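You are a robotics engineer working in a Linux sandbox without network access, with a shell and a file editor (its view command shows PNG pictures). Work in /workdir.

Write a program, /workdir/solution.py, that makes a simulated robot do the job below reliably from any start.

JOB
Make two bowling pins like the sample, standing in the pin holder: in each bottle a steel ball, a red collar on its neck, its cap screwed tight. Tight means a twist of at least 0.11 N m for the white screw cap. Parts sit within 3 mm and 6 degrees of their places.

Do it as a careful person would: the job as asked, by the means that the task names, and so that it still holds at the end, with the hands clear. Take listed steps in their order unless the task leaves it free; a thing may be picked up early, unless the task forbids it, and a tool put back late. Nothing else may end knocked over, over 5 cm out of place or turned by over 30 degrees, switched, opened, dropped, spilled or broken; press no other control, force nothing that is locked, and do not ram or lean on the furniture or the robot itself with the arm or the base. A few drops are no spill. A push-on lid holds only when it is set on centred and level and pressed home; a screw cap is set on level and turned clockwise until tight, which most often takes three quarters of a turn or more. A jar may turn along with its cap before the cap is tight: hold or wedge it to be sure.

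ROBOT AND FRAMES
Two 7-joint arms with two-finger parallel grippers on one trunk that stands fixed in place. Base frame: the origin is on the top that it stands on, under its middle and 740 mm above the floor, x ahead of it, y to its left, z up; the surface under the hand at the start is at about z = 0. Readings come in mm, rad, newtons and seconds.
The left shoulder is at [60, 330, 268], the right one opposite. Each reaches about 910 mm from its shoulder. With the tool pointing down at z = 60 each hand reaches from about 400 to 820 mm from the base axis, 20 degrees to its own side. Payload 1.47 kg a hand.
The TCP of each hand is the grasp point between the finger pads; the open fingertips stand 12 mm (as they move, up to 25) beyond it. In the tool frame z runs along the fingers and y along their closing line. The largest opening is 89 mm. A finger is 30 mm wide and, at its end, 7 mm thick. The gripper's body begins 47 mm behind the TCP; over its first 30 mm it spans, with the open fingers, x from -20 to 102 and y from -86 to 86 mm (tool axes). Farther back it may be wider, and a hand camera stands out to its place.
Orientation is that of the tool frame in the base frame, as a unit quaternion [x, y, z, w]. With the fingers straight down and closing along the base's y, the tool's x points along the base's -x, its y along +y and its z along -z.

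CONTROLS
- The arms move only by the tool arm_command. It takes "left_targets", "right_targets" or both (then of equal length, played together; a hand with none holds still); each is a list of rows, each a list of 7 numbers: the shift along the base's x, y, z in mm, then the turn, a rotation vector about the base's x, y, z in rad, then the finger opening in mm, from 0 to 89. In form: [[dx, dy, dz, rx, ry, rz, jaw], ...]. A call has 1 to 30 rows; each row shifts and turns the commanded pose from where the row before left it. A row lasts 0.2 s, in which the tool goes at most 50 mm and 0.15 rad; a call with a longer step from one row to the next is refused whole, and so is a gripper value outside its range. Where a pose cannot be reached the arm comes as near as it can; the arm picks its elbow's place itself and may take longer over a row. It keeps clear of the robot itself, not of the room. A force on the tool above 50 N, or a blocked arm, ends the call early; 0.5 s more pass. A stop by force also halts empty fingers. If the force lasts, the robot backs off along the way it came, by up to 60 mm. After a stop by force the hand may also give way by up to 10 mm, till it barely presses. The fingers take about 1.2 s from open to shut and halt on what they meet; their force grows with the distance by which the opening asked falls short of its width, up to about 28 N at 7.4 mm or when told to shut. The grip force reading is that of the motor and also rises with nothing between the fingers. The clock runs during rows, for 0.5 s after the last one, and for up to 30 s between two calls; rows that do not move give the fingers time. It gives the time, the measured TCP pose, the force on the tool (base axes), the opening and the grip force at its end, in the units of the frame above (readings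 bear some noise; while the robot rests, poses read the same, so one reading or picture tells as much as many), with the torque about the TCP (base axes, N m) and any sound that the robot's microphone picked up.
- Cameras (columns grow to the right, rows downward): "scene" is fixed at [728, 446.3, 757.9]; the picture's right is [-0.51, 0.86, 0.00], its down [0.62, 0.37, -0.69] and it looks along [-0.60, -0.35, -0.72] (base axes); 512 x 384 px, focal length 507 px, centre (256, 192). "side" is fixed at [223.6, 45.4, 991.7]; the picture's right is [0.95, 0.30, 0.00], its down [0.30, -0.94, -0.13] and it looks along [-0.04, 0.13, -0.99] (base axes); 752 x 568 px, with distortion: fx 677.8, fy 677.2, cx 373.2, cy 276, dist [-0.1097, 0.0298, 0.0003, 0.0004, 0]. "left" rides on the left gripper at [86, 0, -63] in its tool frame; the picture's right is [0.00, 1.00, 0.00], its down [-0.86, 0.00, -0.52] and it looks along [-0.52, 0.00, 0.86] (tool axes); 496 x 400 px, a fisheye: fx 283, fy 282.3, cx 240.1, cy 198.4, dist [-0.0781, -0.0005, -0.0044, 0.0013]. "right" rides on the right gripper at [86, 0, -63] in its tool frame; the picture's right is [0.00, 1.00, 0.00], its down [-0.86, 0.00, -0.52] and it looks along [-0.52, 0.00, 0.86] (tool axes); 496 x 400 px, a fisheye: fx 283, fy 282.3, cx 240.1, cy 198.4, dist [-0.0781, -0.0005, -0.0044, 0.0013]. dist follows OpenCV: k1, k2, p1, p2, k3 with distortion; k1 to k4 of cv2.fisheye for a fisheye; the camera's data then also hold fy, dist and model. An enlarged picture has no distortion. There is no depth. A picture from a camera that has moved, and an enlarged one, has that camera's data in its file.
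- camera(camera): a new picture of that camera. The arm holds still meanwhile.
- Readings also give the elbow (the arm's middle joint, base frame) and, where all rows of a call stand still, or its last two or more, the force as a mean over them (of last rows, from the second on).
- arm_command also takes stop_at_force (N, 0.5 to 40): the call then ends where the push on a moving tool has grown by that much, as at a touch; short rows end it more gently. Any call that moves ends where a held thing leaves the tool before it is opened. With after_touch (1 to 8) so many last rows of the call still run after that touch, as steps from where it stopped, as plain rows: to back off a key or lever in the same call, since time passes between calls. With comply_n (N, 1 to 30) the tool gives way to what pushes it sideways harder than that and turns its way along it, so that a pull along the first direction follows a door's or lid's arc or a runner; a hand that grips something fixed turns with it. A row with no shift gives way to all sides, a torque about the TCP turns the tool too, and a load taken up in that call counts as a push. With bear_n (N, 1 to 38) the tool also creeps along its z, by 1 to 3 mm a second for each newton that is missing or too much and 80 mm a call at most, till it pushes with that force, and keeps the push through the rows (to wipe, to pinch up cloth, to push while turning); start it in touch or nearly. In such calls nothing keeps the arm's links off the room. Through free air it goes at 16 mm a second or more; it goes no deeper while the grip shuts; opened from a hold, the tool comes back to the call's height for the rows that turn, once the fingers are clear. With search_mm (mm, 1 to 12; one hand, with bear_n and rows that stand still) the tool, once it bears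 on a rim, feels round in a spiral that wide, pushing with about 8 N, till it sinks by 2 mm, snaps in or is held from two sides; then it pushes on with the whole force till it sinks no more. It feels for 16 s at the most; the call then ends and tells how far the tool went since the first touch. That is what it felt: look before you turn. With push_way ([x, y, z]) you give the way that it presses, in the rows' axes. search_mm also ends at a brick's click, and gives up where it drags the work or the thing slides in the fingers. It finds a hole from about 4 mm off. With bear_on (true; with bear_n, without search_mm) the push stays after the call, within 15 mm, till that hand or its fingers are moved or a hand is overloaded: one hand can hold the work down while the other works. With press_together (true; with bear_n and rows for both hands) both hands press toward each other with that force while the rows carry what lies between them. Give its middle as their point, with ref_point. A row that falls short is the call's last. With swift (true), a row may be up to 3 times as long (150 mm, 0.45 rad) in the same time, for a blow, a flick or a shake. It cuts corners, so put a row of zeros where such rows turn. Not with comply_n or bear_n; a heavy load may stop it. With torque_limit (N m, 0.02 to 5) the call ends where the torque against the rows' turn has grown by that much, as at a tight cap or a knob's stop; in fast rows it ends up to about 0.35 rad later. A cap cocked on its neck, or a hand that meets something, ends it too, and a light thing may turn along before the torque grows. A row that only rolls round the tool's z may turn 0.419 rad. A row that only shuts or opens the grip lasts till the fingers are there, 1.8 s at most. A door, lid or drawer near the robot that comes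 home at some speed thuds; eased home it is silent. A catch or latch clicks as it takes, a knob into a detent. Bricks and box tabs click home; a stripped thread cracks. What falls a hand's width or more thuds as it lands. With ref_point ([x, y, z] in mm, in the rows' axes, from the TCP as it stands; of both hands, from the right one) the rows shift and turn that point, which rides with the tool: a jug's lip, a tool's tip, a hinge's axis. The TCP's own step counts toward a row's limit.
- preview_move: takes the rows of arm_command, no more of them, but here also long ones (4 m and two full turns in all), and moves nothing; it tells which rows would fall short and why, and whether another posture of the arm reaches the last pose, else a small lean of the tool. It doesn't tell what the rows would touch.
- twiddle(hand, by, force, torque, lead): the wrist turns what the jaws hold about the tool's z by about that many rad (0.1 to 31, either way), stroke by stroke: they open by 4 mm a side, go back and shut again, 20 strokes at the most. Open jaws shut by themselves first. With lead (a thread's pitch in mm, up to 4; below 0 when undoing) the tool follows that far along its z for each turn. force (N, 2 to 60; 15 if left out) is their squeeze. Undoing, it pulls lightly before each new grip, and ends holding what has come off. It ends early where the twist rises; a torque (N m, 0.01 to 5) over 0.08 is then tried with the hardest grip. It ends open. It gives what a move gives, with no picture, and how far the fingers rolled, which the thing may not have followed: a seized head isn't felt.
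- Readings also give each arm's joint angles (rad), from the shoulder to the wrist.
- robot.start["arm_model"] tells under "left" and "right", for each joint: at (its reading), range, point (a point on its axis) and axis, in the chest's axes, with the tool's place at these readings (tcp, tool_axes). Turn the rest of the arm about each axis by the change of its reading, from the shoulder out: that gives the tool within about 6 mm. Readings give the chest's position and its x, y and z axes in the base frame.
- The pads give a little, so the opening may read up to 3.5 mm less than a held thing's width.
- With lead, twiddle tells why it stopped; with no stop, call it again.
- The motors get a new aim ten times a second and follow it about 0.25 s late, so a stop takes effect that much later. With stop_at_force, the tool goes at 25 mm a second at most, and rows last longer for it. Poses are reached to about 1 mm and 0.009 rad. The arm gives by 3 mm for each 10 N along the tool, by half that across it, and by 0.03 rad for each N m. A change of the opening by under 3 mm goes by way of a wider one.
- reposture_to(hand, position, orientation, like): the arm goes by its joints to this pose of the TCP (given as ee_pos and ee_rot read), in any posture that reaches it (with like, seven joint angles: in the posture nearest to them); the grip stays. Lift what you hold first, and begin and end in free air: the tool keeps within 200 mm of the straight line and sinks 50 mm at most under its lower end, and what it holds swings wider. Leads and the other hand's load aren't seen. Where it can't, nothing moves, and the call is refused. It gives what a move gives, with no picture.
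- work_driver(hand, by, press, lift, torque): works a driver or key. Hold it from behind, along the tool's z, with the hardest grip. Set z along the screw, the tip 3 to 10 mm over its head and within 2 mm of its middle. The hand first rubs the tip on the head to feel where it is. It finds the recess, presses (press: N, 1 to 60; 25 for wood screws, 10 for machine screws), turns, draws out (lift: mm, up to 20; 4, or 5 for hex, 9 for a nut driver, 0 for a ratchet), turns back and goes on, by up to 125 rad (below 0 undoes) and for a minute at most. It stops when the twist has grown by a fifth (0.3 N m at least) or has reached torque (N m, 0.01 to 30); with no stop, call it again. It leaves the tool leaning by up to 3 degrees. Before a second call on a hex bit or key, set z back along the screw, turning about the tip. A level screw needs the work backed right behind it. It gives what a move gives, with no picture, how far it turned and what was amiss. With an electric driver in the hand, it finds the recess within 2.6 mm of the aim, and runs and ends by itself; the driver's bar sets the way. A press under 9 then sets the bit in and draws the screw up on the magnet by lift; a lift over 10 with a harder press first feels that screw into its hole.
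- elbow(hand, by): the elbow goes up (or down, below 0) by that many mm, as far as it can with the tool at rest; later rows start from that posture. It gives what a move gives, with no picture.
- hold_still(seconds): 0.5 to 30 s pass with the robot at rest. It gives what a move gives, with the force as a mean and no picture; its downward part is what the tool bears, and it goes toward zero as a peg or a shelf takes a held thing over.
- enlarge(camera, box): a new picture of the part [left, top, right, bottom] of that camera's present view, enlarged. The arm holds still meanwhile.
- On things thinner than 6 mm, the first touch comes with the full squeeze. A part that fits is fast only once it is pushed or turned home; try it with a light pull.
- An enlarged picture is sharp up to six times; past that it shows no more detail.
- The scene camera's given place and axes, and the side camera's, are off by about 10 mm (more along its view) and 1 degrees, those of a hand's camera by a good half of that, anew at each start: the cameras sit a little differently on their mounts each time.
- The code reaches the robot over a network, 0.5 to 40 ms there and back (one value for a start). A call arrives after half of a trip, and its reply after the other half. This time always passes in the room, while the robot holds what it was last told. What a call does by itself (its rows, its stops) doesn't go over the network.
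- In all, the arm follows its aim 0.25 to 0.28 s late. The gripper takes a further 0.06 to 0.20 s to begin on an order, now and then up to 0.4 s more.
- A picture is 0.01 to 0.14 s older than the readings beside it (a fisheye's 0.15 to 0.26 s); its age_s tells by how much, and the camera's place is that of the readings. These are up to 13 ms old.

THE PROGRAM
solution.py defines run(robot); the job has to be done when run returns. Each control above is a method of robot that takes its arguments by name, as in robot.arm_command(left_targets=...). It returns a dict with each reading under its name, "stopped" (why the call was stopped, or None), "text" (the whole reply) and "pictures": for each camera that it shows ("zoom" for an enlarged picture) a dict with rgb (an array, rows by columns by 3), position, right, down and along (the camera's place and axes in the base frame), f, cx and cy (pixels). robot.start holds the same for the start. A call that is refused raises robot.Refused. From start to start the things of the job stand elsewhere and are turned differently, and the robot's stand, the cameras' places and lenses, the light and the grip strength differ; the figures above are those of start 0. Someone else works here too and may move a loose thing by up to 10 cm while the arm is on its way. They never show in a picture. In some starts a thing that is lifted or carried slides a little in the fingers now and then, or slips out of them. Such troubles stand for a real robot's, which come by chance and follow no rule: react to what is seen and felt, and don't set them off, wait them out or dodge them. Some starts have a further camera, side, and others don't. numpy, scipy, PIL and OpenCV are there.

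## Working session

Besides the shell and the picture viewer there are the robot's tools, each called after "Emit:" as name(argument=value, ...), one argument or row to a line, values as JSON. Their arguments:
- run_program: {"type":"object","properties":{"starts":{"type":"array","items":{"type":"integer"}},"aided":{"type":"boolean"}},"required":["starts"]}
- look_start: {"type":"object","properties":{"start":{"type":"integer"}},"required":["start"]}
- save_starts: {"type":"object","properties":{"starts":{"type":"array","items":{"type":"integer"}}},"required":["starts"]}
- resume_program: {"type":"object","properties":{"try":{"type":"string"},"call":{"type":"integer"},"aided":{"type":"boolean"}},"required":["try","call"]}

Start 0 reads:
t: 0.0
left_ee_pos: [427.3, 477.4, 297.9]
left_ee_rot: [0.0, 1.0, 0.0, 0.0]
left_force: [-0.7, 0.5, -0.3]
left_ft_torque: [-0.02, -0.02, -0.04]
left_gripper_width: 88.8
left_gripper_force: 0.0
left_joint angles: [-0.822, -0.305, 0.382, 2.128, 0.117, 1.3, 2.655]
left_elbow: [45.3, 286.8, 561.8]
right_ee_pos: [387.6, 56.9, 282.3]
right_ee_rot: [0.0, 1.0, 0.0, 0.0]
right_force: [0.3, 0.4, -0.5]
right_ft_torque: [0.03, 0.04, -0.01]
right_gripper_width: 88.7
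right_gripper_force: 0.0
right_joint angles: [0.798, 0.098, 0.073, 1.77, -0.007, 1.276, -2.267]
right_elbow: [112.0, -270.2, 554.0]
chest position: [0.1, -0.0, 268.0]
chest axes: [[1.0, 0.0, 0.0], [0.0, 1.0, 0.0], [0.0, 0.0, 1.0]]
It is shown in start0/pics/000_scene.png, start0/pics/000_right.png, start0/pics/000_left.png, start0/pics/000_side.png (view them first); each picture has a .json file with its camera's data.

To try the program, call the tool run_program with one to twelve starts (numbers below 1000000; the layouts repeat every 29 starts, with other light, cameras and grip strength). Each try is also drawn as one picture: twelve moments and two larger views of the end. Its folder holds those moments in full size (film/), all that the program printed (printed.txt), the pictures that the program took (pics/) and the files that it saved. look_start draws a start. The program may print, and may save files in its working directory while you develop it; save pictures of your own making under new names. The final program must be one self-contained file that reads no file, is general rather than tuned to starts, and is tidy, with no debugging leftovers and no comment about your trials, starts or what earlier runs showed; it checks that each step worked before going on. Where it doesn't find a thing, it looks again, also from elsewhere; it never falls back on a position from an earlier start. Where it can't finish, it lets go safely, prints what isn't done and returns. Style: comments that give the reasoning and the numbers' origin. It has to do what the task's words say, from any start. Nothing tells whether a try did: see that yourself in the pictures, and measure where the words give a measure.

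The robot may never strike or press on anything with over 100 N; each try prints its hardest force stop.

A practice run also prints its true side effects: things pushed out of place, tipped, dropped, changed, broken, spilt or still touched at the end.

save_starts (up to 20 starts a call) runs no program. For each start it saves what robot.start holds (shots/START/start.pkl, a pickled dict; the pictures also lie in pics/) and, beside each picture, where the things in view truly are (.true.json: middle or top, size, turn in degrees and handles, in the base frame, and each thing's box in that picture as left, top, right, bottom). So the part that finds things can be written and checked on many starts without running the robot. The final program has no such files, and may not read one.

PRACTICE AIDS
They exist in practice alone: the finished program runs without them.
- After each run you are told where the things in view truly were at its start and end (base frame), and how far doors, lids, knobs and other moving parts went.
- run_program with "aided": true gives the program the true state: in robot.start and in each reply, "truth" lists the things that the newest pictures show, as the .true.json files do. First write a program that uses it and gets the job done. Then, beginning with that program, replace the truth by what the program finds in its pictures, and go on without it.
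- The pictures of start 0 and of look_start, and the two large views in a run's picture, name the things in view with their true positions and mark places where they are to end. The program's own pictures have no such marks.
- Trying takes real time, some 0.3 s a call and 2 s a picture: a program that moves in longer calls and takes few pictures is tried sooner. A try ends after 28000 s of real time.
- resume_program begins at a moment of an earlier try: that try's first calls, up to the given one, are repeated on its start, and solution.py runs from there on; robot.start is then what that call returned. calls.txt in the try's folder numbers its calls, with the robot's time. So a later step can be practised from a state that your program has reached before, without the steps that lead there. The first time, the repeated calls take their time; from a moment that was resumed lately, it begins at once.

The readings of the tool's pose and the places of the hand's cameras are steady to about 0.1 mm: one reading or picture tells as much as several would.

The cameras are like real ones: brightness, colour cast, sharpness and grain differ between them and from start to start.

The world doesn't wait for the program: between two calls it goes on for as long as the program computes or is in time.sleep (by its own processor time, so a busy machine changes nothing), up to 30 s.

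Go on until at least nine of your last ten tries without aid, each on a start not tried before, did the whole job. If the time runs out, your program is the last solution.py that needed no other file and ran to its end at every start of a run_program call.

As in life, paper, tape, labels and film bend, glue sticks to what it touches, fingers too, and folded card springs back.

```bash
cd /workdir; ls -laR . | head -50; nproc; free -g; python3 -c "import cv2, scipy, numpy; print(cv2.__version__, scipy.__version__, numpy.__version__)"; pip list 2>/dev/null
```

```text
.:
total 16
drwxr-xr-x  4 agent agent 4096 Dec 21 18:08 .
drwxr-xr-x 22 root  root  4096 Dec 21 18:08 ..
drwxr-xr-x  2 agent agent 4096 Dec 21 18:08 pics
drwxr-xr-x  3 agent agent 4096 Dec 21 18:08 start0

./pics:
total 8
drwxr-xr-x 2 agent agent 4096 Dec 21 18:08 .
drwxr-xr-x 4 agent agent 4096 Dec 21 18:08 ..

./start0:
total 12
drwxr-xr-x 3 agent agent 4096 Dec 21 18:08 .
drwxr-xr-x 4 agent agent 4096 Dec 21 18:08 ..
drwxr-xr-x 2 agent agent 4096 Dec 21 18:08 pics

./start0/pics:
total 1380
drwxr-xr-x 2 agent agent   4096 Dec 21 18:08 .
drwxr-xr-x 3 agent agent   4096 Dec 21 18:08 ..
-rw-r--r-- 1 agent agent    272 Jan  1  1970 000_left.json
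-rw-r--r-- 1 agent agent 281624 Jan  1  1970 000_left.png
-rw-r--r-- 1 agent agent    269 Jan  1  1970 000_right.json
-rw-r--r-- 1 agent agent 281415 Jan  1  1970 000_right.png
-rw-r--r-- 1 agent agent    195 Jan  1  1970 000_scene.json
-rw-r--r-- 1 agent agent 303807 Jan  1  1970 000_scene.png
-rw-r--r-- 1 agent agent    269 Jan  1  1970 000_side.json
-rw-r--r-- 1 agent agent 514667 Jan  1  1970 000_side.png
2
               total        used        free      shared  buff/cache   available
Mem:               3           0           3           0           0           3
Swap:              0           0           0
4.12.0 1.16.1 2.3.5
```

View /workdir/start0/pics/000_scene.png

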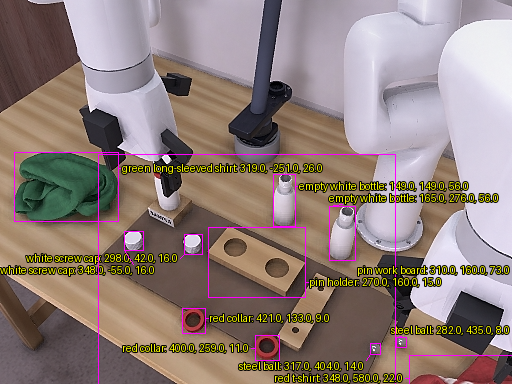

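View /workdir/start0/pics/000_right.png

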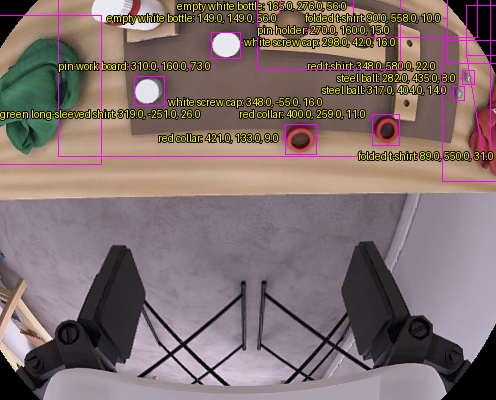

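View /workdir/start0/pics/000_left.png

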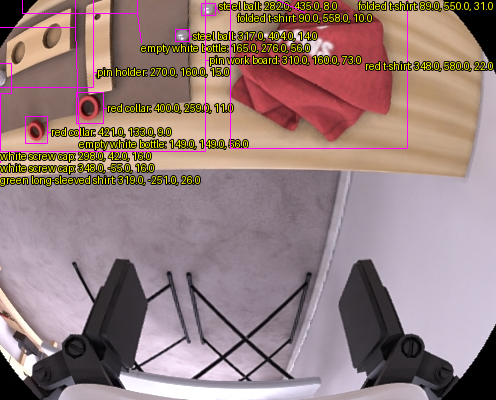

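View /workdir/start0/pics/000_side.png

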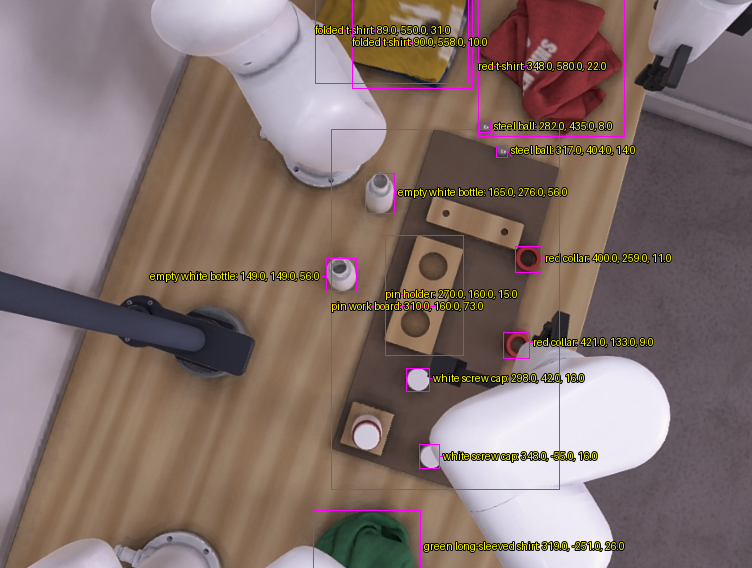

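Emit:
save_starts(
  starts=[0,1,2,3,4,5,6,7,8,9,10,11,12,13,14,15,16,17,18,19],
)

```text
shots/0: start.pkl, pics/000_scene.true.json, pics/000_right.true.json, pics/000_left.true.json, pics/000_side.true.json
shots/1: start.pkl, pics/000_scene.true.json, pics/000_right.true.json, pics/000_left.true.json, pics/000_side.true.json
shots/2: start.pkl, pics/000_scene.true.json, pics/000_right.true.json, pics/000_left.true.json, pics/000_side.true.json
shots/3: start.pkl, pics/000_scene.true.json, pics/000_right.true.json, pics/000_left.true.json, pics/000_side.true.json
shots/4: start.pkl, pics/000_scene.true.json, pics/000_right.true.json, pics/000_left.true.json, pics/000_side.true.json
shots/5: start.pkl, pics/000_scene.true.json, pics/000_right.true.json, pics/000_left.true.json, pics/000_side.true.json
shots/6: start.pkl, pics/000_scene.true.json, pics/000_right.true.json, pics/000_left.true.json, pics/000_side.true.json
shots/7: start.pkl, pics/000_scene.true.json, pics/000_right.true.json, pics/000_left.true.json, pics/000_side.true.json
shots/8: start.pkl, pics/000_scene.true.json, pics/000_right.true.json, pics/000_left.true.json, pics/000_side.true.json
shots/9: start.pkl, pics/000_scene.true.json, pics/000_right.true.json, pics/000_left.true.json, pics/000_side.true.json
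shots/10: start.pkl, pics/000_scene.true.json, pics/000_right.true.json, pics/000_left.true.json, pics/000_side.true.json
shots/11: start.pkl, pics/000_scene.true.json, pics/000_right.true.json, pics/000_left.true.json, pics/000_side.true.json
shots/12: start.pkl, pics/000_scene.true.json, pics/000_right.true.json, pics/000_left.true.json, pics/000_side.true.json
shots/13: start.pkl, pics/000_scene.true.json, pics/000_right.true.json, pics/000_left.true.json, pics/000_side.true.json
shots/14: start.pkl, pics/000_scene.true.json, pics/000_right.true.json, pics/000_left.true.json, pics/000_side.true.json
shots/15: start.pkl, pics/000_scene.true.json, pics/000_right.true.json, pics/000_left.true.json, pics/000_side.true.json
shots/16: start.pkl, pics/000_scene.true.json, pics/000_right.true.json, pics/000_left.true.json, pics/000_side.true.json
shots/17: start.pkl, pics/000_scene.true.json, pics/000_right.true.json, pics/000_left.true.json, pics/000_side.true.json
shots/18: start.pkl, pics/000_scene.true.json, pics/000_right.true.json, pics/000_left.true.json, pics/000_side.true.json
shots/19: start.pkl, pics/000_scene.true.json, pics/000_right.true.json, pics/000_left.true.json, pics/000_side.true.json
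```

```bash
cd /workdir; cat start0/pics/*.json; ls shots shots/0 shots/0/pics; cat shots/0/pics/*scene*.true.json
```

```text
{"position": [342.1, 476.8, 362.4], "right": [-0.0001, 1.0, -0.0002], "down": [0.8564, 0.0001, 0.5163], "along": [0.5163, -0.0001, -0.8564], "f": 283.0, "cx": 240.1, "cy": 198.4, "fy": 282.3, "dist": [-0.0781, -0.0005, -0.0044, 0.0013], "model": "fisheye", "age_s": 0.223}{"position": [300.5, 56.2, 345.5], "right": [0.0001, 1.0, 0.0004], "down": [0.8562, -0.0002, 0.5167], "along": [0.5167, 0.0003, -0.8562], "f": 283.0, "cx": 240.1, "cy": 198.4, "fy": 282.3, "dist": [-0.0781, -0.0005, -0.0044, 0.0013], "model": "fisheye", "age_s": 0.196}{"position": [728.0, 446.3, 757.9], "right": [-0.5066, 0.8622, 0.0], "down": [0.6239, 0.3666, -0.6902], "along": [-0.5951, -0.3497, -0.7236], "f": 506.7, "cx": 256.0, "cy": 192.0, "age_s": 0.077}{"position": [223.6, 45.4, 991.7], "right": [0.9527, 0.3039, 0.0], "down": [0.3012, -0.9444, -0.1316], "along": [-0.04, 0.1253, -0.9913], "f": 677.8, "cx": 373.2, "cy": 276.0, "fy": 677.2, "dist": [-0.1097, 0.0298, 0.0003, 0.0004, 0], "model": "radial", "age_s": 0.106}shots:
0
1
10
11
12
13
14
15
16
17
18
19
2
3
4
5
6
7
8
9

shots/0:
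pics
start.pkl

shots/0/pics:
000_left.json
000_left.png
000_left.true.json
000_right.json
000_right.png
000_right.true.json
000_scene.json
000_scene.png
000_scene.true.json
000_side.json
000_side.png
000_side.true.json
{"time_s": 0.0, "things": [{"name": "empty white bottle", "centre": [165.0, 276.0, 56.0], "size": [40.0, 38.0, 112.0], "yaw": 17.0, "tilt": 0, "foot_top_z": [0.0, 112.0], "box": [329, 206, 355, 260]}, {"name": "steel ball", "centre": [282.0, 435.0, 8.0], "size": [16.0, 16.0, 16.0], "yaw": 57.0, "tilt": 0, "foot_top_z": [0.0, 16.0], "box": [396, 337, 406, 347]}, {"name": "red collar", "centre": [421.0, 133.0, 9.0], "size": [37.0, 35.0, 10.0], "yaw": -120.0, "tilt": 12, "foot_top_z": [-1.0, 19.0], "box": [182, 308, 205, 333]}, {"name": "empty white bottle", "centre": [149.0, 149.0, 56.0], "size": [40.0, 38.0, 112.0], "yaw": 64.0, "tilt": 0, "foot_top_z": [0.0, 112.0], "box": [273, 174, 295, 226]}, {"name": "steel ball", "centre": [317.0, 404.0, 14.0], "size": [16.0, 16.0, 16.0], "yaw": -59.0, "tilt": 0, "foot_top_z": [6.0, 22.0], "box": [370, 343, 380, 354]}, {"name": "red collar", "centre": [400.0, 259.0, 11.0], "size": [37.0, 35.0, 10.0], "yaw": 12.0, "tilt": 0, "foot_top_z": [6.0, 16.0], "box": [255, 335, 279, 360]}, {"name": "white screw cap", "centre": [298.0, 42.0, 16.0], "size": [31.0, 31.0, 19.0], "yaw": -175.0, "tilt": 0, "foot_top_z": [6.0, 25.0], "box": [184, 234, 202, 254]}, {"name": "white screw cap", "centre": [348.0, -55.0, 16.0], "size": [31.0, 31.0, 19.0], "yaw": -148.0, "tilt": 0, "foot_top_z": [6.0, 25.0], "box": [124, 231, 143, 250]}, {"name": "pin work board", "centre": [310.0, 160.0, 73.0], "size": [500.0, 200.0, 145.0], "yaw": 90.0, "tilt": 0, "foot_top_z": [0.0, 145.0], "box": [98, 154, 395, 384]}, {"name": "red t-shirt", "centre": [348.0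, 580.0, 22.0], "corners": [[242.0, 549.0, 10.0], [404.0, 464.0, 5.0], [459.0, 598.0, 15.0], [345.0, 675.0, 17.0]], "top_z": 65.0, "box": [409, 355, 512, 384]}, {"name": "pin holder", "centre": [270.0, 160.0, 15.0], "size": [160.0, 70.0, 18.0], "yaw": 90.0, "tilt": 0, "foot_top_z": [6.0, 24.0], "box": [208, 227, 305, 297]}, {"name": "green long-sleeved shirt", "centre": [319.0, -251.0, 26.0], "corners": [[228.0, -228.0, 20.0], [295.0, -400.0, 1.0], [412.0, -294.0, 19.0], [323.0, -152.0, 37.0]], "top_z": 79.0, "box": [14, 152, 118, 221]}, {"name": "folded t-shirt", "centre": [89.0, 550.0, 31.0], "size": [189.0, 229.0, 21.0], "yaw": 91.0, "tilt": 0, "foot_top_z": [21.0, 42.0]}, {"name": "folded t-shirt", "centre": [90.0, 558.0, 10.0], "size": [189.0, 229.0, 21.0], "yaw": 89.0, "tilt": 0, "foot_top_z": [-2.0, 22.0]}]}
```

```bash
cd /workdir; cat > show.py <<'E'
import pickle, json, glob, sys
for s in range(20):
    th={}
    for f in sorted(glob.glob(f'shots/{s}/pics/*.true.json')):
        for t in json.load(open(f))['things']:
            th[(t['name'],tuple(t['centre']))]=t
    d=pickle.load(open(f'shots/{s}/start.pkl','rb'))
    print('START',s,d['left_ee_pos'],d['right_ee_pos'],d['chest position'],list(d['pictures']))
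    out=[]
    for k in sorted(th):
        t=th[k]
        n=t['name'].replace('empty white ','').replace('white screw ','').replace('steel ','').replace('red collar','collar')
        out.append(f"{n}{[int(x) for x in t['centre']]}"+(f" y{t['yaw']:.0f}" if 'pin' in n else '')+(f" T{t['tilt']}" if t.get('tilt') else ''))
    print('   ','; '.join(out))
E
python3 show.py; python3 -c "
import pickle
d=pickle.load(open('shots/0/start.pkl','rb'))
for k,v in d.items():
    if k=='pictures':
        for c,p in v.items(): print(c,{a:(b if a!='rgb' else b.shape) for a,b in p.items()})
    else: print(k,v)
"
```

```text
START 0 [427.3, 477.4, 297.9] [387.6, 56.9, 282.3] [0.1, -0.0, 268.0] ['scene', 'right', 'left', 'side']
    bottle[149, 149, 56]; bottle[165, 276, 56]; folded t-shirt[89, 550, 31]; folded t-shirt[90, 558, 10]; green long-sleeved shirt[319, -251, 26]; pin holder[270, 160, 15] y90; pin work board[310, 160, 73] y90; collar[400, 259, 11]; collar[421, 133, 9] T12; red t-shirt[348, 580, 22]; ball[282, 435, 8]; ball[317, 404, 14]; cap[298, 42, 16]; cap[348, -55, 16]
START 1 [435.2, 470.6, 251.5] [389.7, 39.4, 342.3] [-0.1, -0.0, 268.1] ['scene', 'right', 'left', 'side']
    bottle[167, 115, 56]; bottle[461, 233, 56]; folded t-shirt[89, 550, 31]; folded t-shirt[89, 558, 10]; green long-sleeved shirt[319, -251, 26]; pin holder[270, 160, 15] y90; pin work board[310, 160, 73] y90; collar[359, 171, 11]; collar[453, 99, 5]; red t-shirt[348, 580, 22]; ball[171, -7, 8]; ball[390, 22, 14]; cap[206, 297, 15] T22; cap[408, 352, 16]
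START 2 [366.2, 481.2, 309.6] [459.8, 52.1, 263.3] [-0.1, 0.1, 267.9] ['scene', 'right', 'left', 'side']
    bottle[454, 65, 56]; bottle[479, 144, 19] T90; folded t-shirt[89, 550, 31]; folded t-shirt[90, 558, 10]; green long-sleeved shirt[319, -251, 26]; pin holder[270, 160, 15] y90; pin work board[310, 160, 73] y90; collar[453, 315, 5]; collar[454, 195, 5]; red t-shirt[348, 580, 22]; ball[271, 504, 8] T129; ball[340, 349, 14]; cap[168, -16, 10]; cap[313, -28, 16]
START 3 [410.2, 492.3, 331.5] [462.4, 18.1, 284.3] [-0.0, 0.0, 268.1] ['scene', 'right', 'left', 'side']
    bottle[403, 145, 56]; bottle[416, 240, 56]; pin holder[220, 110, 15] y90; pin work board[260, 110, 73] y90; collar[265, 310, 11]; collar[363, 328, 10] T18; red t-shirt[298, 530, 22]; ball[275, 322, 24]; ball[319, 102, 14]; cap[96, 141, 10]; cap[325, 10, 16]
START 4 [336.5, 444.4, 356.2] [389.2, 42.9, 326.8] [0.0, 0.1, 268.1] ['scene', 'right', 'left', 'side']
    bottle[403, -5, 62]; bottle[457, 204, 56]; folded t-shirt[89, 550, 31]; folded t-shirt[90, 558, 10]; green long-sleeved shirt[319, -251, 26]; pin holder[270, 160, 15] y90; pin work board[310, 160, 73] y90; collar[120, 233, 5]; collar[390, 385, 11]; red t-shirt[348, 580, 22]; ball[181, 121, 8]; ball[201, 239, 8]; cap[282, 420, 13] T15; cap[307, -56, 16]
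START 5 [453.8, 436.6, 275.3] [462.3, -22.4, 264.5] [-0.0, 0.2, 268.0] ['scene', 'right', 'left', 'side']
    bottle[115, -15, 56]; bottle[281, 38, 62]; green long-sleeved shirt[319, -251, 26]; pin holder[270, 160, 15] y90; pin work board[310, 160, 73] y90; collar[143, 205, 5]; collar[387, 196, 11]; red t-shirt[348, 580, 22]; ball[238, 388, 14]; ball[426, 150, 8]; cap[408, -45, 16]; cap[452, 200, 10]
START 6 [466.1, 468.2, 346.1] [541.4, -40.1, 264.3] [0.1, 0.0, 268.0] ['scene', 'right', 'left', 'side']
    bottle[252, -44, 62]; bottle[335, 38, 62]; green long-sleeved shirt[269, -301, 26]; pin holder[220, 110, 15] y90; pin work board[260, 110, 73] y90; collar[87, 60, 5]; collar[374, 256, 8] T11; red t-shirt[298, 530, 22]; ball[114, 13, 8]; ball[296, 133, 14]; cap[303, 364, 15] T22; cap[409, 155, 10]
START 7 [364.2, 550.3, 292.6] [462.9, 11.9, 264.3] [0.0, 0.0, 268.0] ['scene', 'right', 'left', 'side']
    bottle[105, 143, 56]; bottle[345, -36, 62]; folded t-shirt[89, 550, 31]; folded t-shirt[90, 558, 10]; green long-sleeved shirt[319, -251, 26]; pin holder[270, 160, 15] y90; pin work board[310, 160, 73] y90; collar[336, 398, 11]; collar[403, 260, 11]; red t-shirt[348, 580, 22]; ball[184, 210, 8]; ball[192, 359, 8]; cap[394, 387, 16]; cap[448, -10, 10]
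START 8 [327.1, 422.0, 356.4] [460.4, 47.6, 270.8] [0.1, 0.1, 268.1] ['scene', 'right', 'left', 'side']
    bottle[324, -22, 62]; bottle[471, 98, 19] T90; folded t-shirt[89, 550, 31]; folded t-shirt[90, 558, 10]; green long-sleeved shirt[319, -251, 26]; pin holder[270, 160, 15] y90; pin work board[310, 160, 73] y90; collar[400, 262, 11]; collar[447, 133, 5]; red t-shirt[348, 580, 22]; ball[147, 167, 8] T106; ball[296, 378, 14]; cap[132, 191, 10]; cap[289, 429, 10]
START 9 [350.5, 302.2, 330.0] [380.9, -91.0, 329.0] [-0.0, -0.1, 268.0] ['scene', 'right', 'left', 'side']
    bottle[101, 173, 56]; bottle[417, 217, 56]; green long-sleeved shirt[269, -251, 26]; pin holder[220, 160, 15] y90; pin work board[260, 160, 73] y90; collar[355, 367, 11]; collar[363, 137, 10] T18; red t-shirt[298, 580, 22]; ball[126, 29, 8]; ball[273, -39, 14]; cap[283, 43, 16]; cap[355, -49, 16]
START 10 [427.0, 474.7, 262.9] [503.7, 17.7, 259.1] [0.1, 0.0, 268.1] ['scene', 'right', 'left', 'side']
    bottle[363, 123, 62]; bottle[431, 53, 56]; folded t-shirt[89, 550, 31]; folded t-shirt[90, 558, 10]; green long-sleeved shirt[319, -251, 26]; pin holder[270, 160, 15] y90; pin work board[310, 160, 73] y90; collar[139, 135, 5]; collar[466, 295, 5]; red t-shirt[348, 580, 22]; ball[287, 403, 14]; ball[349, 284, 26]; cap[229, 371, 16]; cap[414, 192, 15] T21
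START 11 [418.0, 478.0, 252.8] [387.6, 56.5, 286.8] [0.1, 0.3, 267.9] ['scene', 'right', 'left', 'side']
    bottle[297, 453, 62]; bottle[407, 147, 56]; green long-sleeved shirt[269, -151, 26]; pin holder[220, 260, 15] y90; pin work board[260, 260, 73] y90; collar[343, 231, 11]; collar[386, 412, 5]; red t-shirt[298, 680, 22]; ball[112, 215, 8]; ball[152, 372, 8]; cap[372, 56, 13] T14; cap[420, 319, 10]
START 12 [68.2, 730.4, 356.4] [459.0, 58.3, 257.8] [-0.1, 0.1, 268.0] ['scene', 'right', 'left', 'side']
    bottle[84, 216, 56]; bottle[117, 111, 56]; folded t-shirt[39, 700, 31]; folded t-shirt[40, 708, 10]; green long-sleeved shirt[269, -101, 26]; pin holder[220, 310, 15] y90; pin work board[260, 310, 73] y90; collar[31, 464, 5]; collar[113, 407, 5]; red t-shirt[298, 730, 22]; ball[225, 475, 14]; ball[258, 584, 8]; cap[326, 239, 16]; cap[379, 388, 10]
START 13 [68.1, 730.5, 342.6] [389.2, 43.9, 319.7] [-0.1, -0.2, 268.2] ['scene', 'right', 'left', 'side']
    bottle[125, 244, 56]; bottle[405, 236, 56]; folded t-shirt[39, 600, 31]; folded t-shirt[39, 608, 10]; green long-sleeved shirt[269, -201, 26]; pin holder[220, 210, 15] y90; pin work board[260, 210, 73] y90; collar[300, 492, 5]; collar[325, 261, 11]; red t-shirt[298, 630, 22]; ball[180, 396, 14]; ball[265, 391, 14]; cap[108, 56, 10]; cap[307, -15, 16]
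START 14 [367.7, 408.4, 321.0] [455.5, 81.8, 253.7] [0.1, 0.0, 267.9] ['scene', 'right', 'left', 'side']
    bottle[135, 155, 56]; bottle[374, 332, 62]; green long-sleeved shirt[319, -151, 26]; pin holder[270, 260, 15] y90; pin work board[310, 260, 73] y90; collar[275, 536, 5]; collar[449, 358, 5]; red t-shirt[348, 680, 22]; ball[159, 452, 8]; ball[165, 497, 8]; cap[399, 249, 16]; cap[400, 187, 16]
START 15 [379.0, 432.6, 323.2] [389.8, 39.4, 307.8] [-0.0, -0.1, 267.9] ['scene', 'right', 'left', 'side']
    bottle[103, 137, 56]; bottle[106, 67, 56]; pin holder[220, 110, 15] y90; pin work board[260, 110, 73] y90; collar[30, 232, 5]; collar[234, 285, 11]; red t-shirt[298, 530, 22]; ball[299, 120, 14]; ball[389, 32, 8]; cap[320, -84, 16]; cap[350, 119, 16]
START 16 [340.8, 430.5, 356.5] [389.1, 44.0, 284.1] [0.1, -0.3, 268.1] ['scene', 'right', 'left', 'side']
    bottle[404, 86, 62]; bottle[466, 263, 56]; folded t-shirt[89, 600, 31]; green long-sleeved shirt[319, -201, 26]; pin holder[270, 210, 15] y90; pin work board[310, 210, 73] y90; collar[204, 331, 10] T15; collar[377, 206, 11]; red t-shirt[348, 630, 22]; ball[408, 297, 14]; ball[455, 149, 8]; cap[303, 68, 16]; cap[408, 382, 16]
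START 17 [466.7, 451.8, 266.8] [462.3, 19.4, 291.1] [0.0, 0.0, 267.9] ['scene', 'right', 'left', 'side']
    bottle[90, 14, 56]; bottle[324, 66, 62]; green long-sleeved shirt[269, -251, 26]; pin holder[220, 160, 15] y90; pin work board[260, 160, 73] y90; collar[80, 196, 5]; collar[208, 399, 11]; red t-shirt[298, 580, 22]; ball[266, -24, 14]; ball[411, 69, 8]; cap[344, 370, 16]; cap[405, 117, 10]
START 18 [396.0, 366.4, 299.6] [462.8, -0.8, 340.5] [0.1, 0.0, 268.1] ['scene', 'right', 'left', 'side']
    bottle[354, -48, 62]; bottle[376, 337, 62]; folded t-shirt[89, 550, 31]; green long-sleeved shirt[319, -251, 26]; pin holder[270, 160, 15] y90; pin work board[310, 160, 73] y90; collar[156, 265, 5]; collar[465, 246, 5]; red t-shirt[348, 580, 22]; ball[175, 78, 8]; ball[408, 234, 14]; cap[220, 279, 16]; cap[449, 102, 10]
START 19 [388.0, 447.0, 308.6] [462.2, 22.5, 299.4] [0.0, -0.1, 268.0] ['scene', 'right', 'left', 'side']
    bottle[341, 136, 62]; bottle[392, 253, 56]; green long-sleeved shirt[269, -201, 26]; pin holder[220, 210, 15] y90; pin work board[260, 210, 73] y90; collar[110, 234, 5]; collar[372, 375, 9] T12; red t-shirt[298, 630, 22]; ball[132, 44, 8]; ball[381, 73, 8]; cap[286, 270, 16]; cap[352, 309, 16]
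stopped None
text t: 0.0
left_ee_pos: [427.3, 477.4, 297.9]
left_ee_rot: [0.0, 1.0, 0.0, 0.0]
left_force: [-0.7, 0.5, -0.3]
left_ft_torque: [-0.02, -0.02, -0.04]
left_gripper_width: 88.8
left_gripper_force: 0.0
left_joint angles: [-0.822, -0.305, 0.382, 2.128, 0.117, 1.3, 2.655]
left_elbow: [45.3, 286.8, 561.8]
right_ee_pos: [387.6, 56.9, 282.3]
right_ee_rot: [0.0, 1.0, 0.0, 0.0]
right_force: [0.3, 0.4, -0.5]
right_ft_torque: [0.03, 0.04, -0.01]
right_gripper_width: 88.7
right_gripper_force: 0.0
right_joint angles: [0.798, 0.098, 0.073, 1.77, -0.007, 1.276, -2.267]
right_elbow: [112.0, -270.2, 554.0]
chest position: [0.1, -0.0, 268.0]
chest axes: [[1.0, 0.0, 0.0], [0.0, 1.0, 0.0], [0.0, 0.0, 1.0]]
t 0.0
left_ee_pos [427.3, 477.4, 297.9]
left_ee_rot [0.0, 1.0, 0.0, 0.0]
left_force [-0.7, 0.5, -0.3]
left_ft_torque [-0.02, -0.02, -0.04]
left_gripper_width 88.8
left_gripper_force 0.0
left_joint angles [-0.822, -0.305, 0.382, 2.128, 0.117, 1.3, 2.655]
left_elbow [45.3, 286.8, 561.8]
right_ee_pos [387.6, 56.9, 282.3]
right_ee_rot [0.0, 1.0, 0.0, 0.0]
right_force [0.3, 0.4, -0.5]
right_ft_torque [0.03, 0.04, -0.01]
right_gripper_width 88.7
right_gripper_force 0.0
right_joint angles [0.798, 0.098, 0.073, 1.77, -0.007, 1.276, -2.267]
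right_elbow [112.0, -270.2, 554.0]
chest position [0.1, -0.0, 268.0]
chest axes [[1.0, 0.0, 0.0], [0.0, 1.0, 0.0], [0.0, 0.0, 1.0]]
scene {'position': array([728. , 446.3, 757.9]), 'right': array([-0.5066,  0.8622,  0.    ]), 'down': array([ 0.6239,  0.3666, -0.6902]), 'along': array([-0.5951, -0.3497, -0.7236]), 'f': 506.7, 'cx': 256.0, 'cy': 192.0, 'age_s': 0.077, 'rgb': (384, 512, 3)}
right {'position': array([300.5,  56.2, 345.5]), 'right': array([1.e-04, 1.e+00, 4.e-04]), 'down': array([ 8.562e-01, -2.000e-04,  5.167e-01]), 'along': array([ 5.167e-01,  3.000e-04, -8.562e-01]), 'f': 283.0, 'cx': 240.1, 'cy': 198.4, 'fy': 282.3, 'dist': array([-0.0781, -0.0005, -0.0044,  0.0013]), 'model': 'fisheye', 'age_s': 0.196, 'rgb': (400, 496, 3)}
left {'position': array([342.1, 476.8, 362.4]), 'right': array([-1.e-04,  1.e+00, -2.e-04]), 'down': array([8.564e-01, 1.000e-04, 5.163e-01]), 'along': array([ 5.163e-01, -1.000e-04, -8.564e-01]), 'f': 283.0, 'cx': 240.1, 'cy': 198.4, 'fy': 282.3, 'dist': array([-0.0781, -0.0005, -0.0044,  0.0013]), 'model': 'fisheye', 'age_s': 0.223, 'rgb': (400, 496, 3)}
side {'position': array([223.6,  45.4, 991.7]), 'right': array([0.9527, 0.3039, 0.    ]), 'down': array([ 0.3012, -0.9444, -0.1316]), 'along': array([-0.04  ,  0.1253, -0.9913]), 'f': 677.8, 'cx': 373.2, 'cy': 276.0, 'fy': 677.2, 'dist': array([-0.1097,  0.0298,  0.0003,  0.0004,  0.    ]), 'model': 'radial', 'age_s': 0.106, 'rgb': (568, 752, 3)}
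arm_model {'left': {'at': [-0.82153, -0.30526, 0.38258, 2.12703, 0.11659, 1.30114, 2.65552], 'range': [[-3.05433, 3.05433], [-2.02458, 2.05949], [-3.05433, 3.05433], [-0.05236, 3.15905], [-3.05433, 3.05433], [-1.65806, 3.10669], [-3.05433, 3.05433]], 'point': [[60.0, 330.0, 0.0], [60.0, 330.0, 0.0], [0.0, 265.5, 279.5], [46.0, 286.2, 294.1], [360.2, 442.1, 276.9], [360.2, 442.1, 276.9], [427.4, 477.6, 179.9]], 'axis': [[0.0, 0.0, -1.0], [-0.7321, 0.6811, 0.0], [0.2047, 0.22, -0.9538], [-0.4367, 0.8926, 0.1122], [-0.8521, -0.4504, 0.2668], [-0.4673, 0.8841, 0.0001], [0.0004, 0.0001, 1.0]], 'slides': [False, False, False, False, False, False, False], 'tcp': [427.3, 477.5, 30.1], 'tool_axes': [[-1.0, -0.0001, 0.0004], [-0.0001, 1.0, -0.0001], [-0.0004, -0.0001, -1.0]]}, 'right': {'at': [0.79796, 0.09704, 0.07383, 1.76959, -0.00733, 1.27531, -2.26806], 'range': [[-3.05433, 3.05433], [-2.02458, 2.05949], [-3.05433, 3.05433], [-0.05236, 3.15905], [-3.05433, 3.05433], [-1.65806, 3.10669], [-3.05433, 3.05433]], 'point': [[60.0, -330.0, 0.0], [60.0, -330.0, 0.0], [79.8, -309.7, 291.7], [113.4, -269.7, 286.6], [338.7, -1.5, 261.0], [338.7, -1.5, 261.0], [387.5, 56.8, 164.0]], 'axis': [[0.0, 0.0, 1.0], [-0.716, 0.6981, 0.0], [0.0676, 0.0693, 0.9953], [-0.7653, 0.6436, 0.0072], [0.6141, 0.7335, -0.2912], [-0.7667, 0.642, 0.0002], [-0.0001, 0.0002, -1.0]], 'slides': [False, False, False, False, False, False, False], 'tcp': [387.5, 56.8, 14.2], 'tool_axes': [[-1.0, -0.0001, 0.0001], [-0.0001, 1.0, 0.0002], [-0.0001, 0.0002, -1.0]]}}
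```

```bash
cd /workdir; cat > mont.py <<'E'
import cv2, sys, numpy as np
def mont(files, out, cols=3, scale=1.0):
    ims=[cv2.imread(f) if isinstance(f,str) else f for f in files]
    h=max(i.shape[0] for i in ims); w=max(i.shape[1] for i in ims)
    rows=(len(ims)+cols-1)//cols
    M=np.zeros((rows*h,cols*w,3),np.uint8)
    for k,i in enumerate(ims):
        M[k//cols*h:k//cols*h+i.shape[0],k%cols*w:k%cols*w+i.shape[1]]=i
    if scale!=1: M=cv2.resize(M,None,fx=scale,fy=scale,interpolation=cv2.INTER_AREA if scale<1 else cv2.INTER_CUBIC)
    cv2.imwrite(out,M)
if __name__=='__main__':
    mont(sys.argv[4:],sys.argv[1],int(sys.argv[2]),float(sys.argv[3]))
E
mkdir -p v; python3 mont.py v/a.png 3 1 shots/{0,1,2,3,4,5,6,8,12}/pics/000_scene.png; python3 mont.py v/b.png 2 1 shots/{0,2,3,12}/pics/000_side.png
```

```text
(no output)
```

View /workdir/v/a.png

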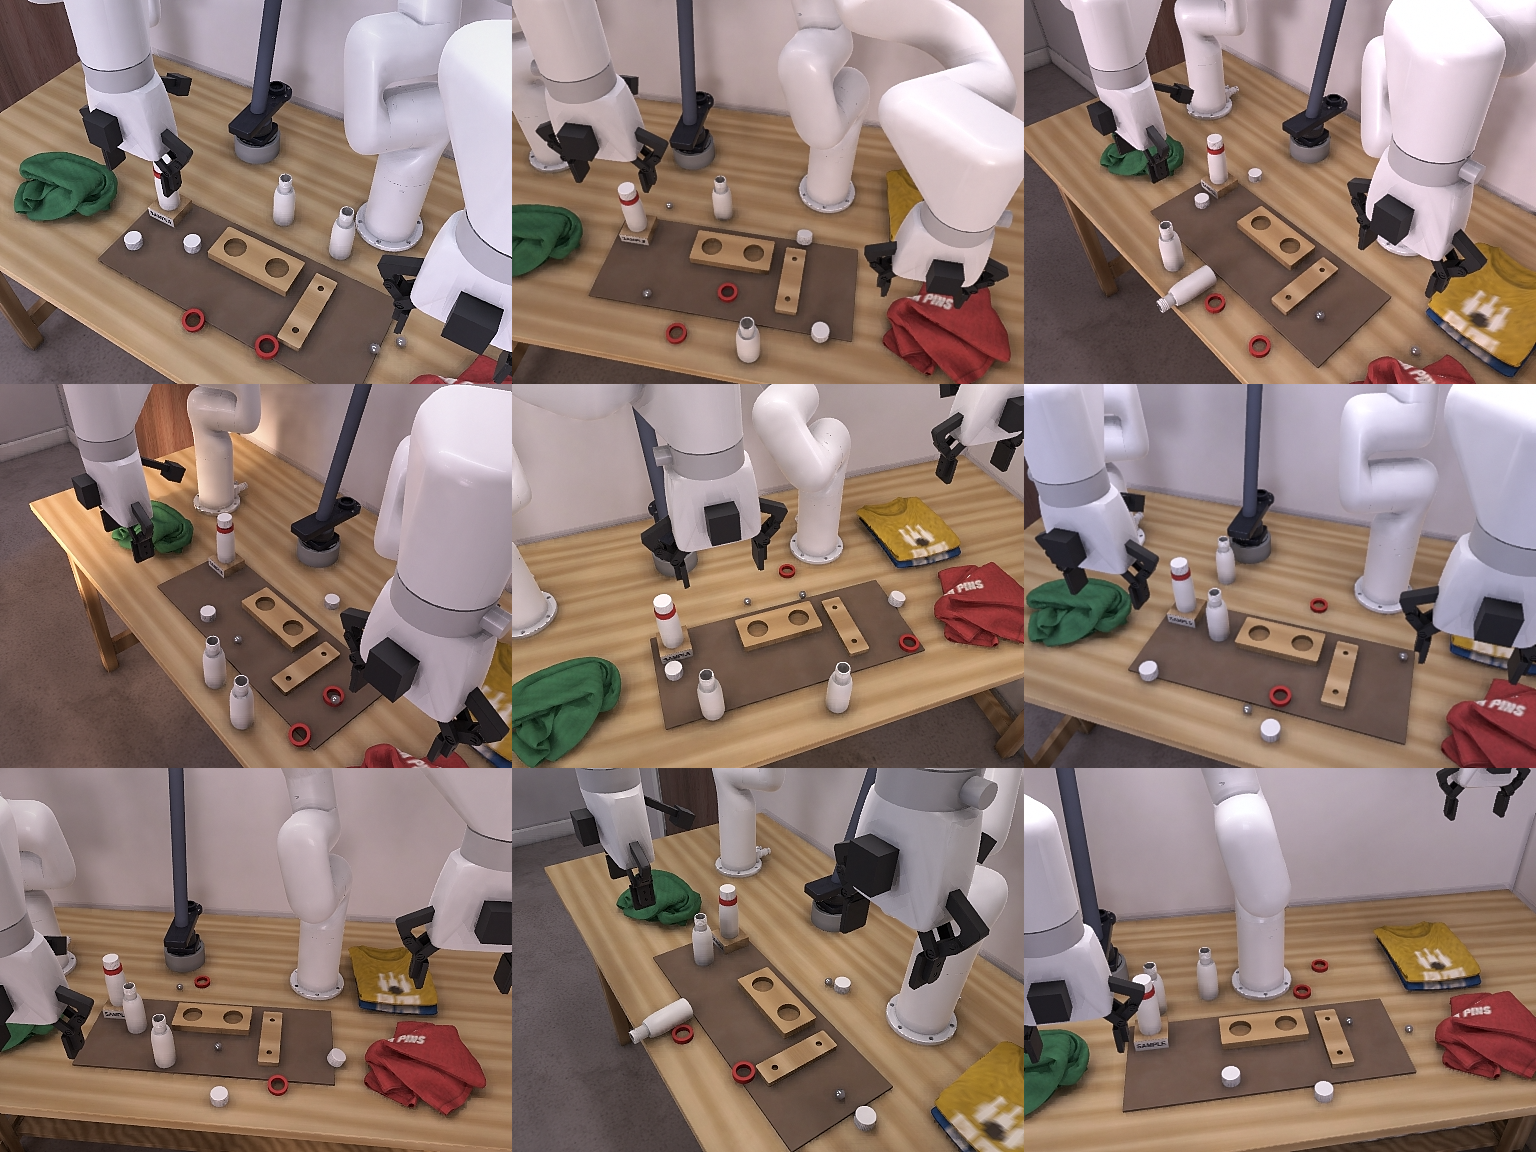

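View /workdir/v/b.png

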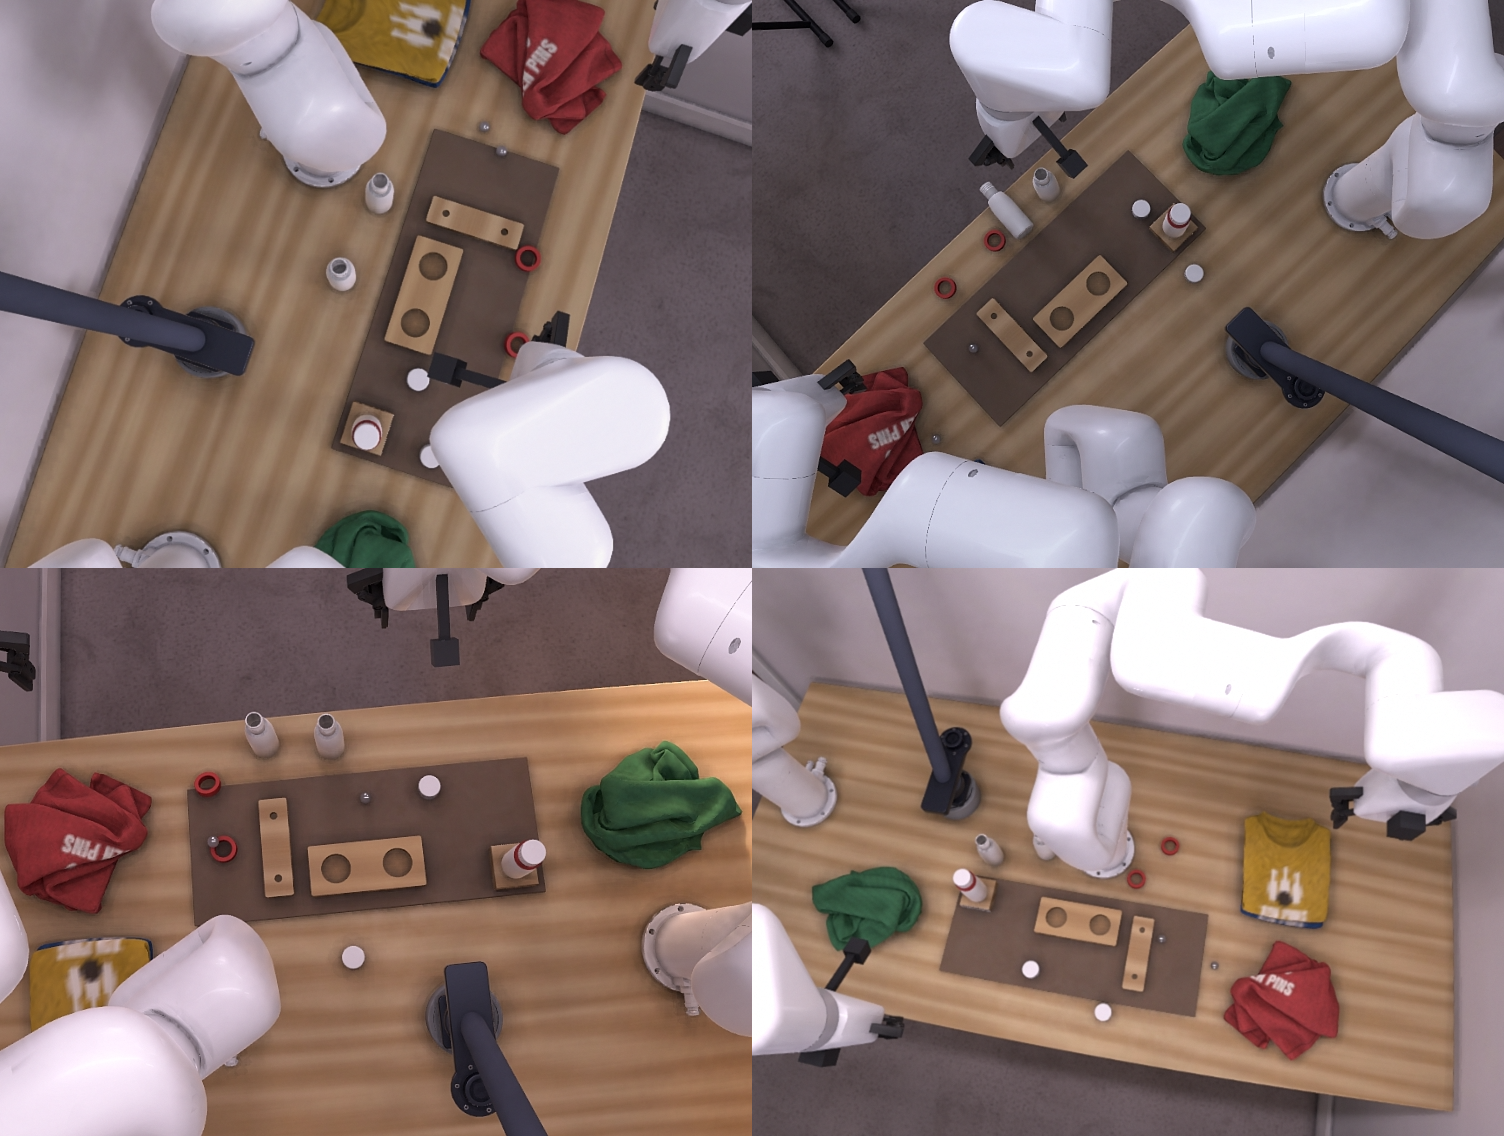

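Emit:
save_starts(
  starts=[20,21,22,23,24,25,26,27,28,29,30,31,32,33,37,58,60,66],
)

```text
shots/20: start.pkl, pics/000_scene.true.json, pics/000_right.true.json, pics/000_left.true.json, pics/000_side.true.json
shots/21: start.pkl, pics/000_scene.true.json, pics/000_right.true.json, pics/000_left.true.json, pics/000_side.true.json
shots/22: start.pkl, pics/000_scene.true.json, pics/000_right.true.json, pics/000_left.true.json, pics/000_side.true.json
shots/23: start.pkl, pics/000_scene.true.json, pics/000_right.true.json, pics/000_left.true.json, pics/000_side.true.json
shots/24: start.pkl, pics/000_scene.true.json, pics/000_right.true.json, pics/000_left.true.json, pics/000_side.true.json
shots/25: start.pkl, pics/000_scene.true.json, pics/000_right.true.json, pics/000_left.true.json, pics/000_side.true.json
shots/26: start.pkl, pics/000_scene.true.json, pics/000_right.true.json, pics/000_left.true.json, pics/000_side.true.json
shots/27: start.pkl, pics/000_scene.true.json, pics/000_right.true.json, pics/000_left.true.json, pics/000_side.true.json
shots/28: start.pkl, pics/000_scene.true.json, pics/000_right.true.json, pics/000_left.true.json, pics/000_side.true.json
shots/29: start.pkl, pics/000_scene.true.json, pics/000_right.true.json, pics/000_left.true.json, pics/000_side.true.json
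shots/30: start.pkl, pics/000_scene.true.json, pics/000_right.true.json, pics/000_left.true.json, pics/000_side.true.json
shots/31: start.pkl, pics/000_scene.true.json, pics/000_right.true.json, pics/000_left.true.json, pics/000_side.true.json
shots/32: start.pkl, pics/000_scene.true.json, pics/000_right.true.json, pics/000_left.true.json, pics/000_side.true.json
shots/33: start.pkl, pics/000_scene.true.json, pics/000_right.true.json, pics/000_left.true.json, pics/000_side.true.json
shots/37: start.pkl, pics/000_scene.true.json, pics/000_right.true.json, pics/000_left.true.json, pics/000_side.true.json
shots/58: start.pkl, pics/000_scene.true.json, pics/000_right.true.json, pics/000_left.true.json, pics/000_side.true.json
shots/60: start.pkl, pics/000_scene.true.json, pics/000_right.true.json, pics/000_left.true.json, pics/000_side.true.json
shots/66: start.pkl, pics/000_scene.true.json, pics/000_right.true.json, pics/000_left.true.json, pics/000_side.true.json
```

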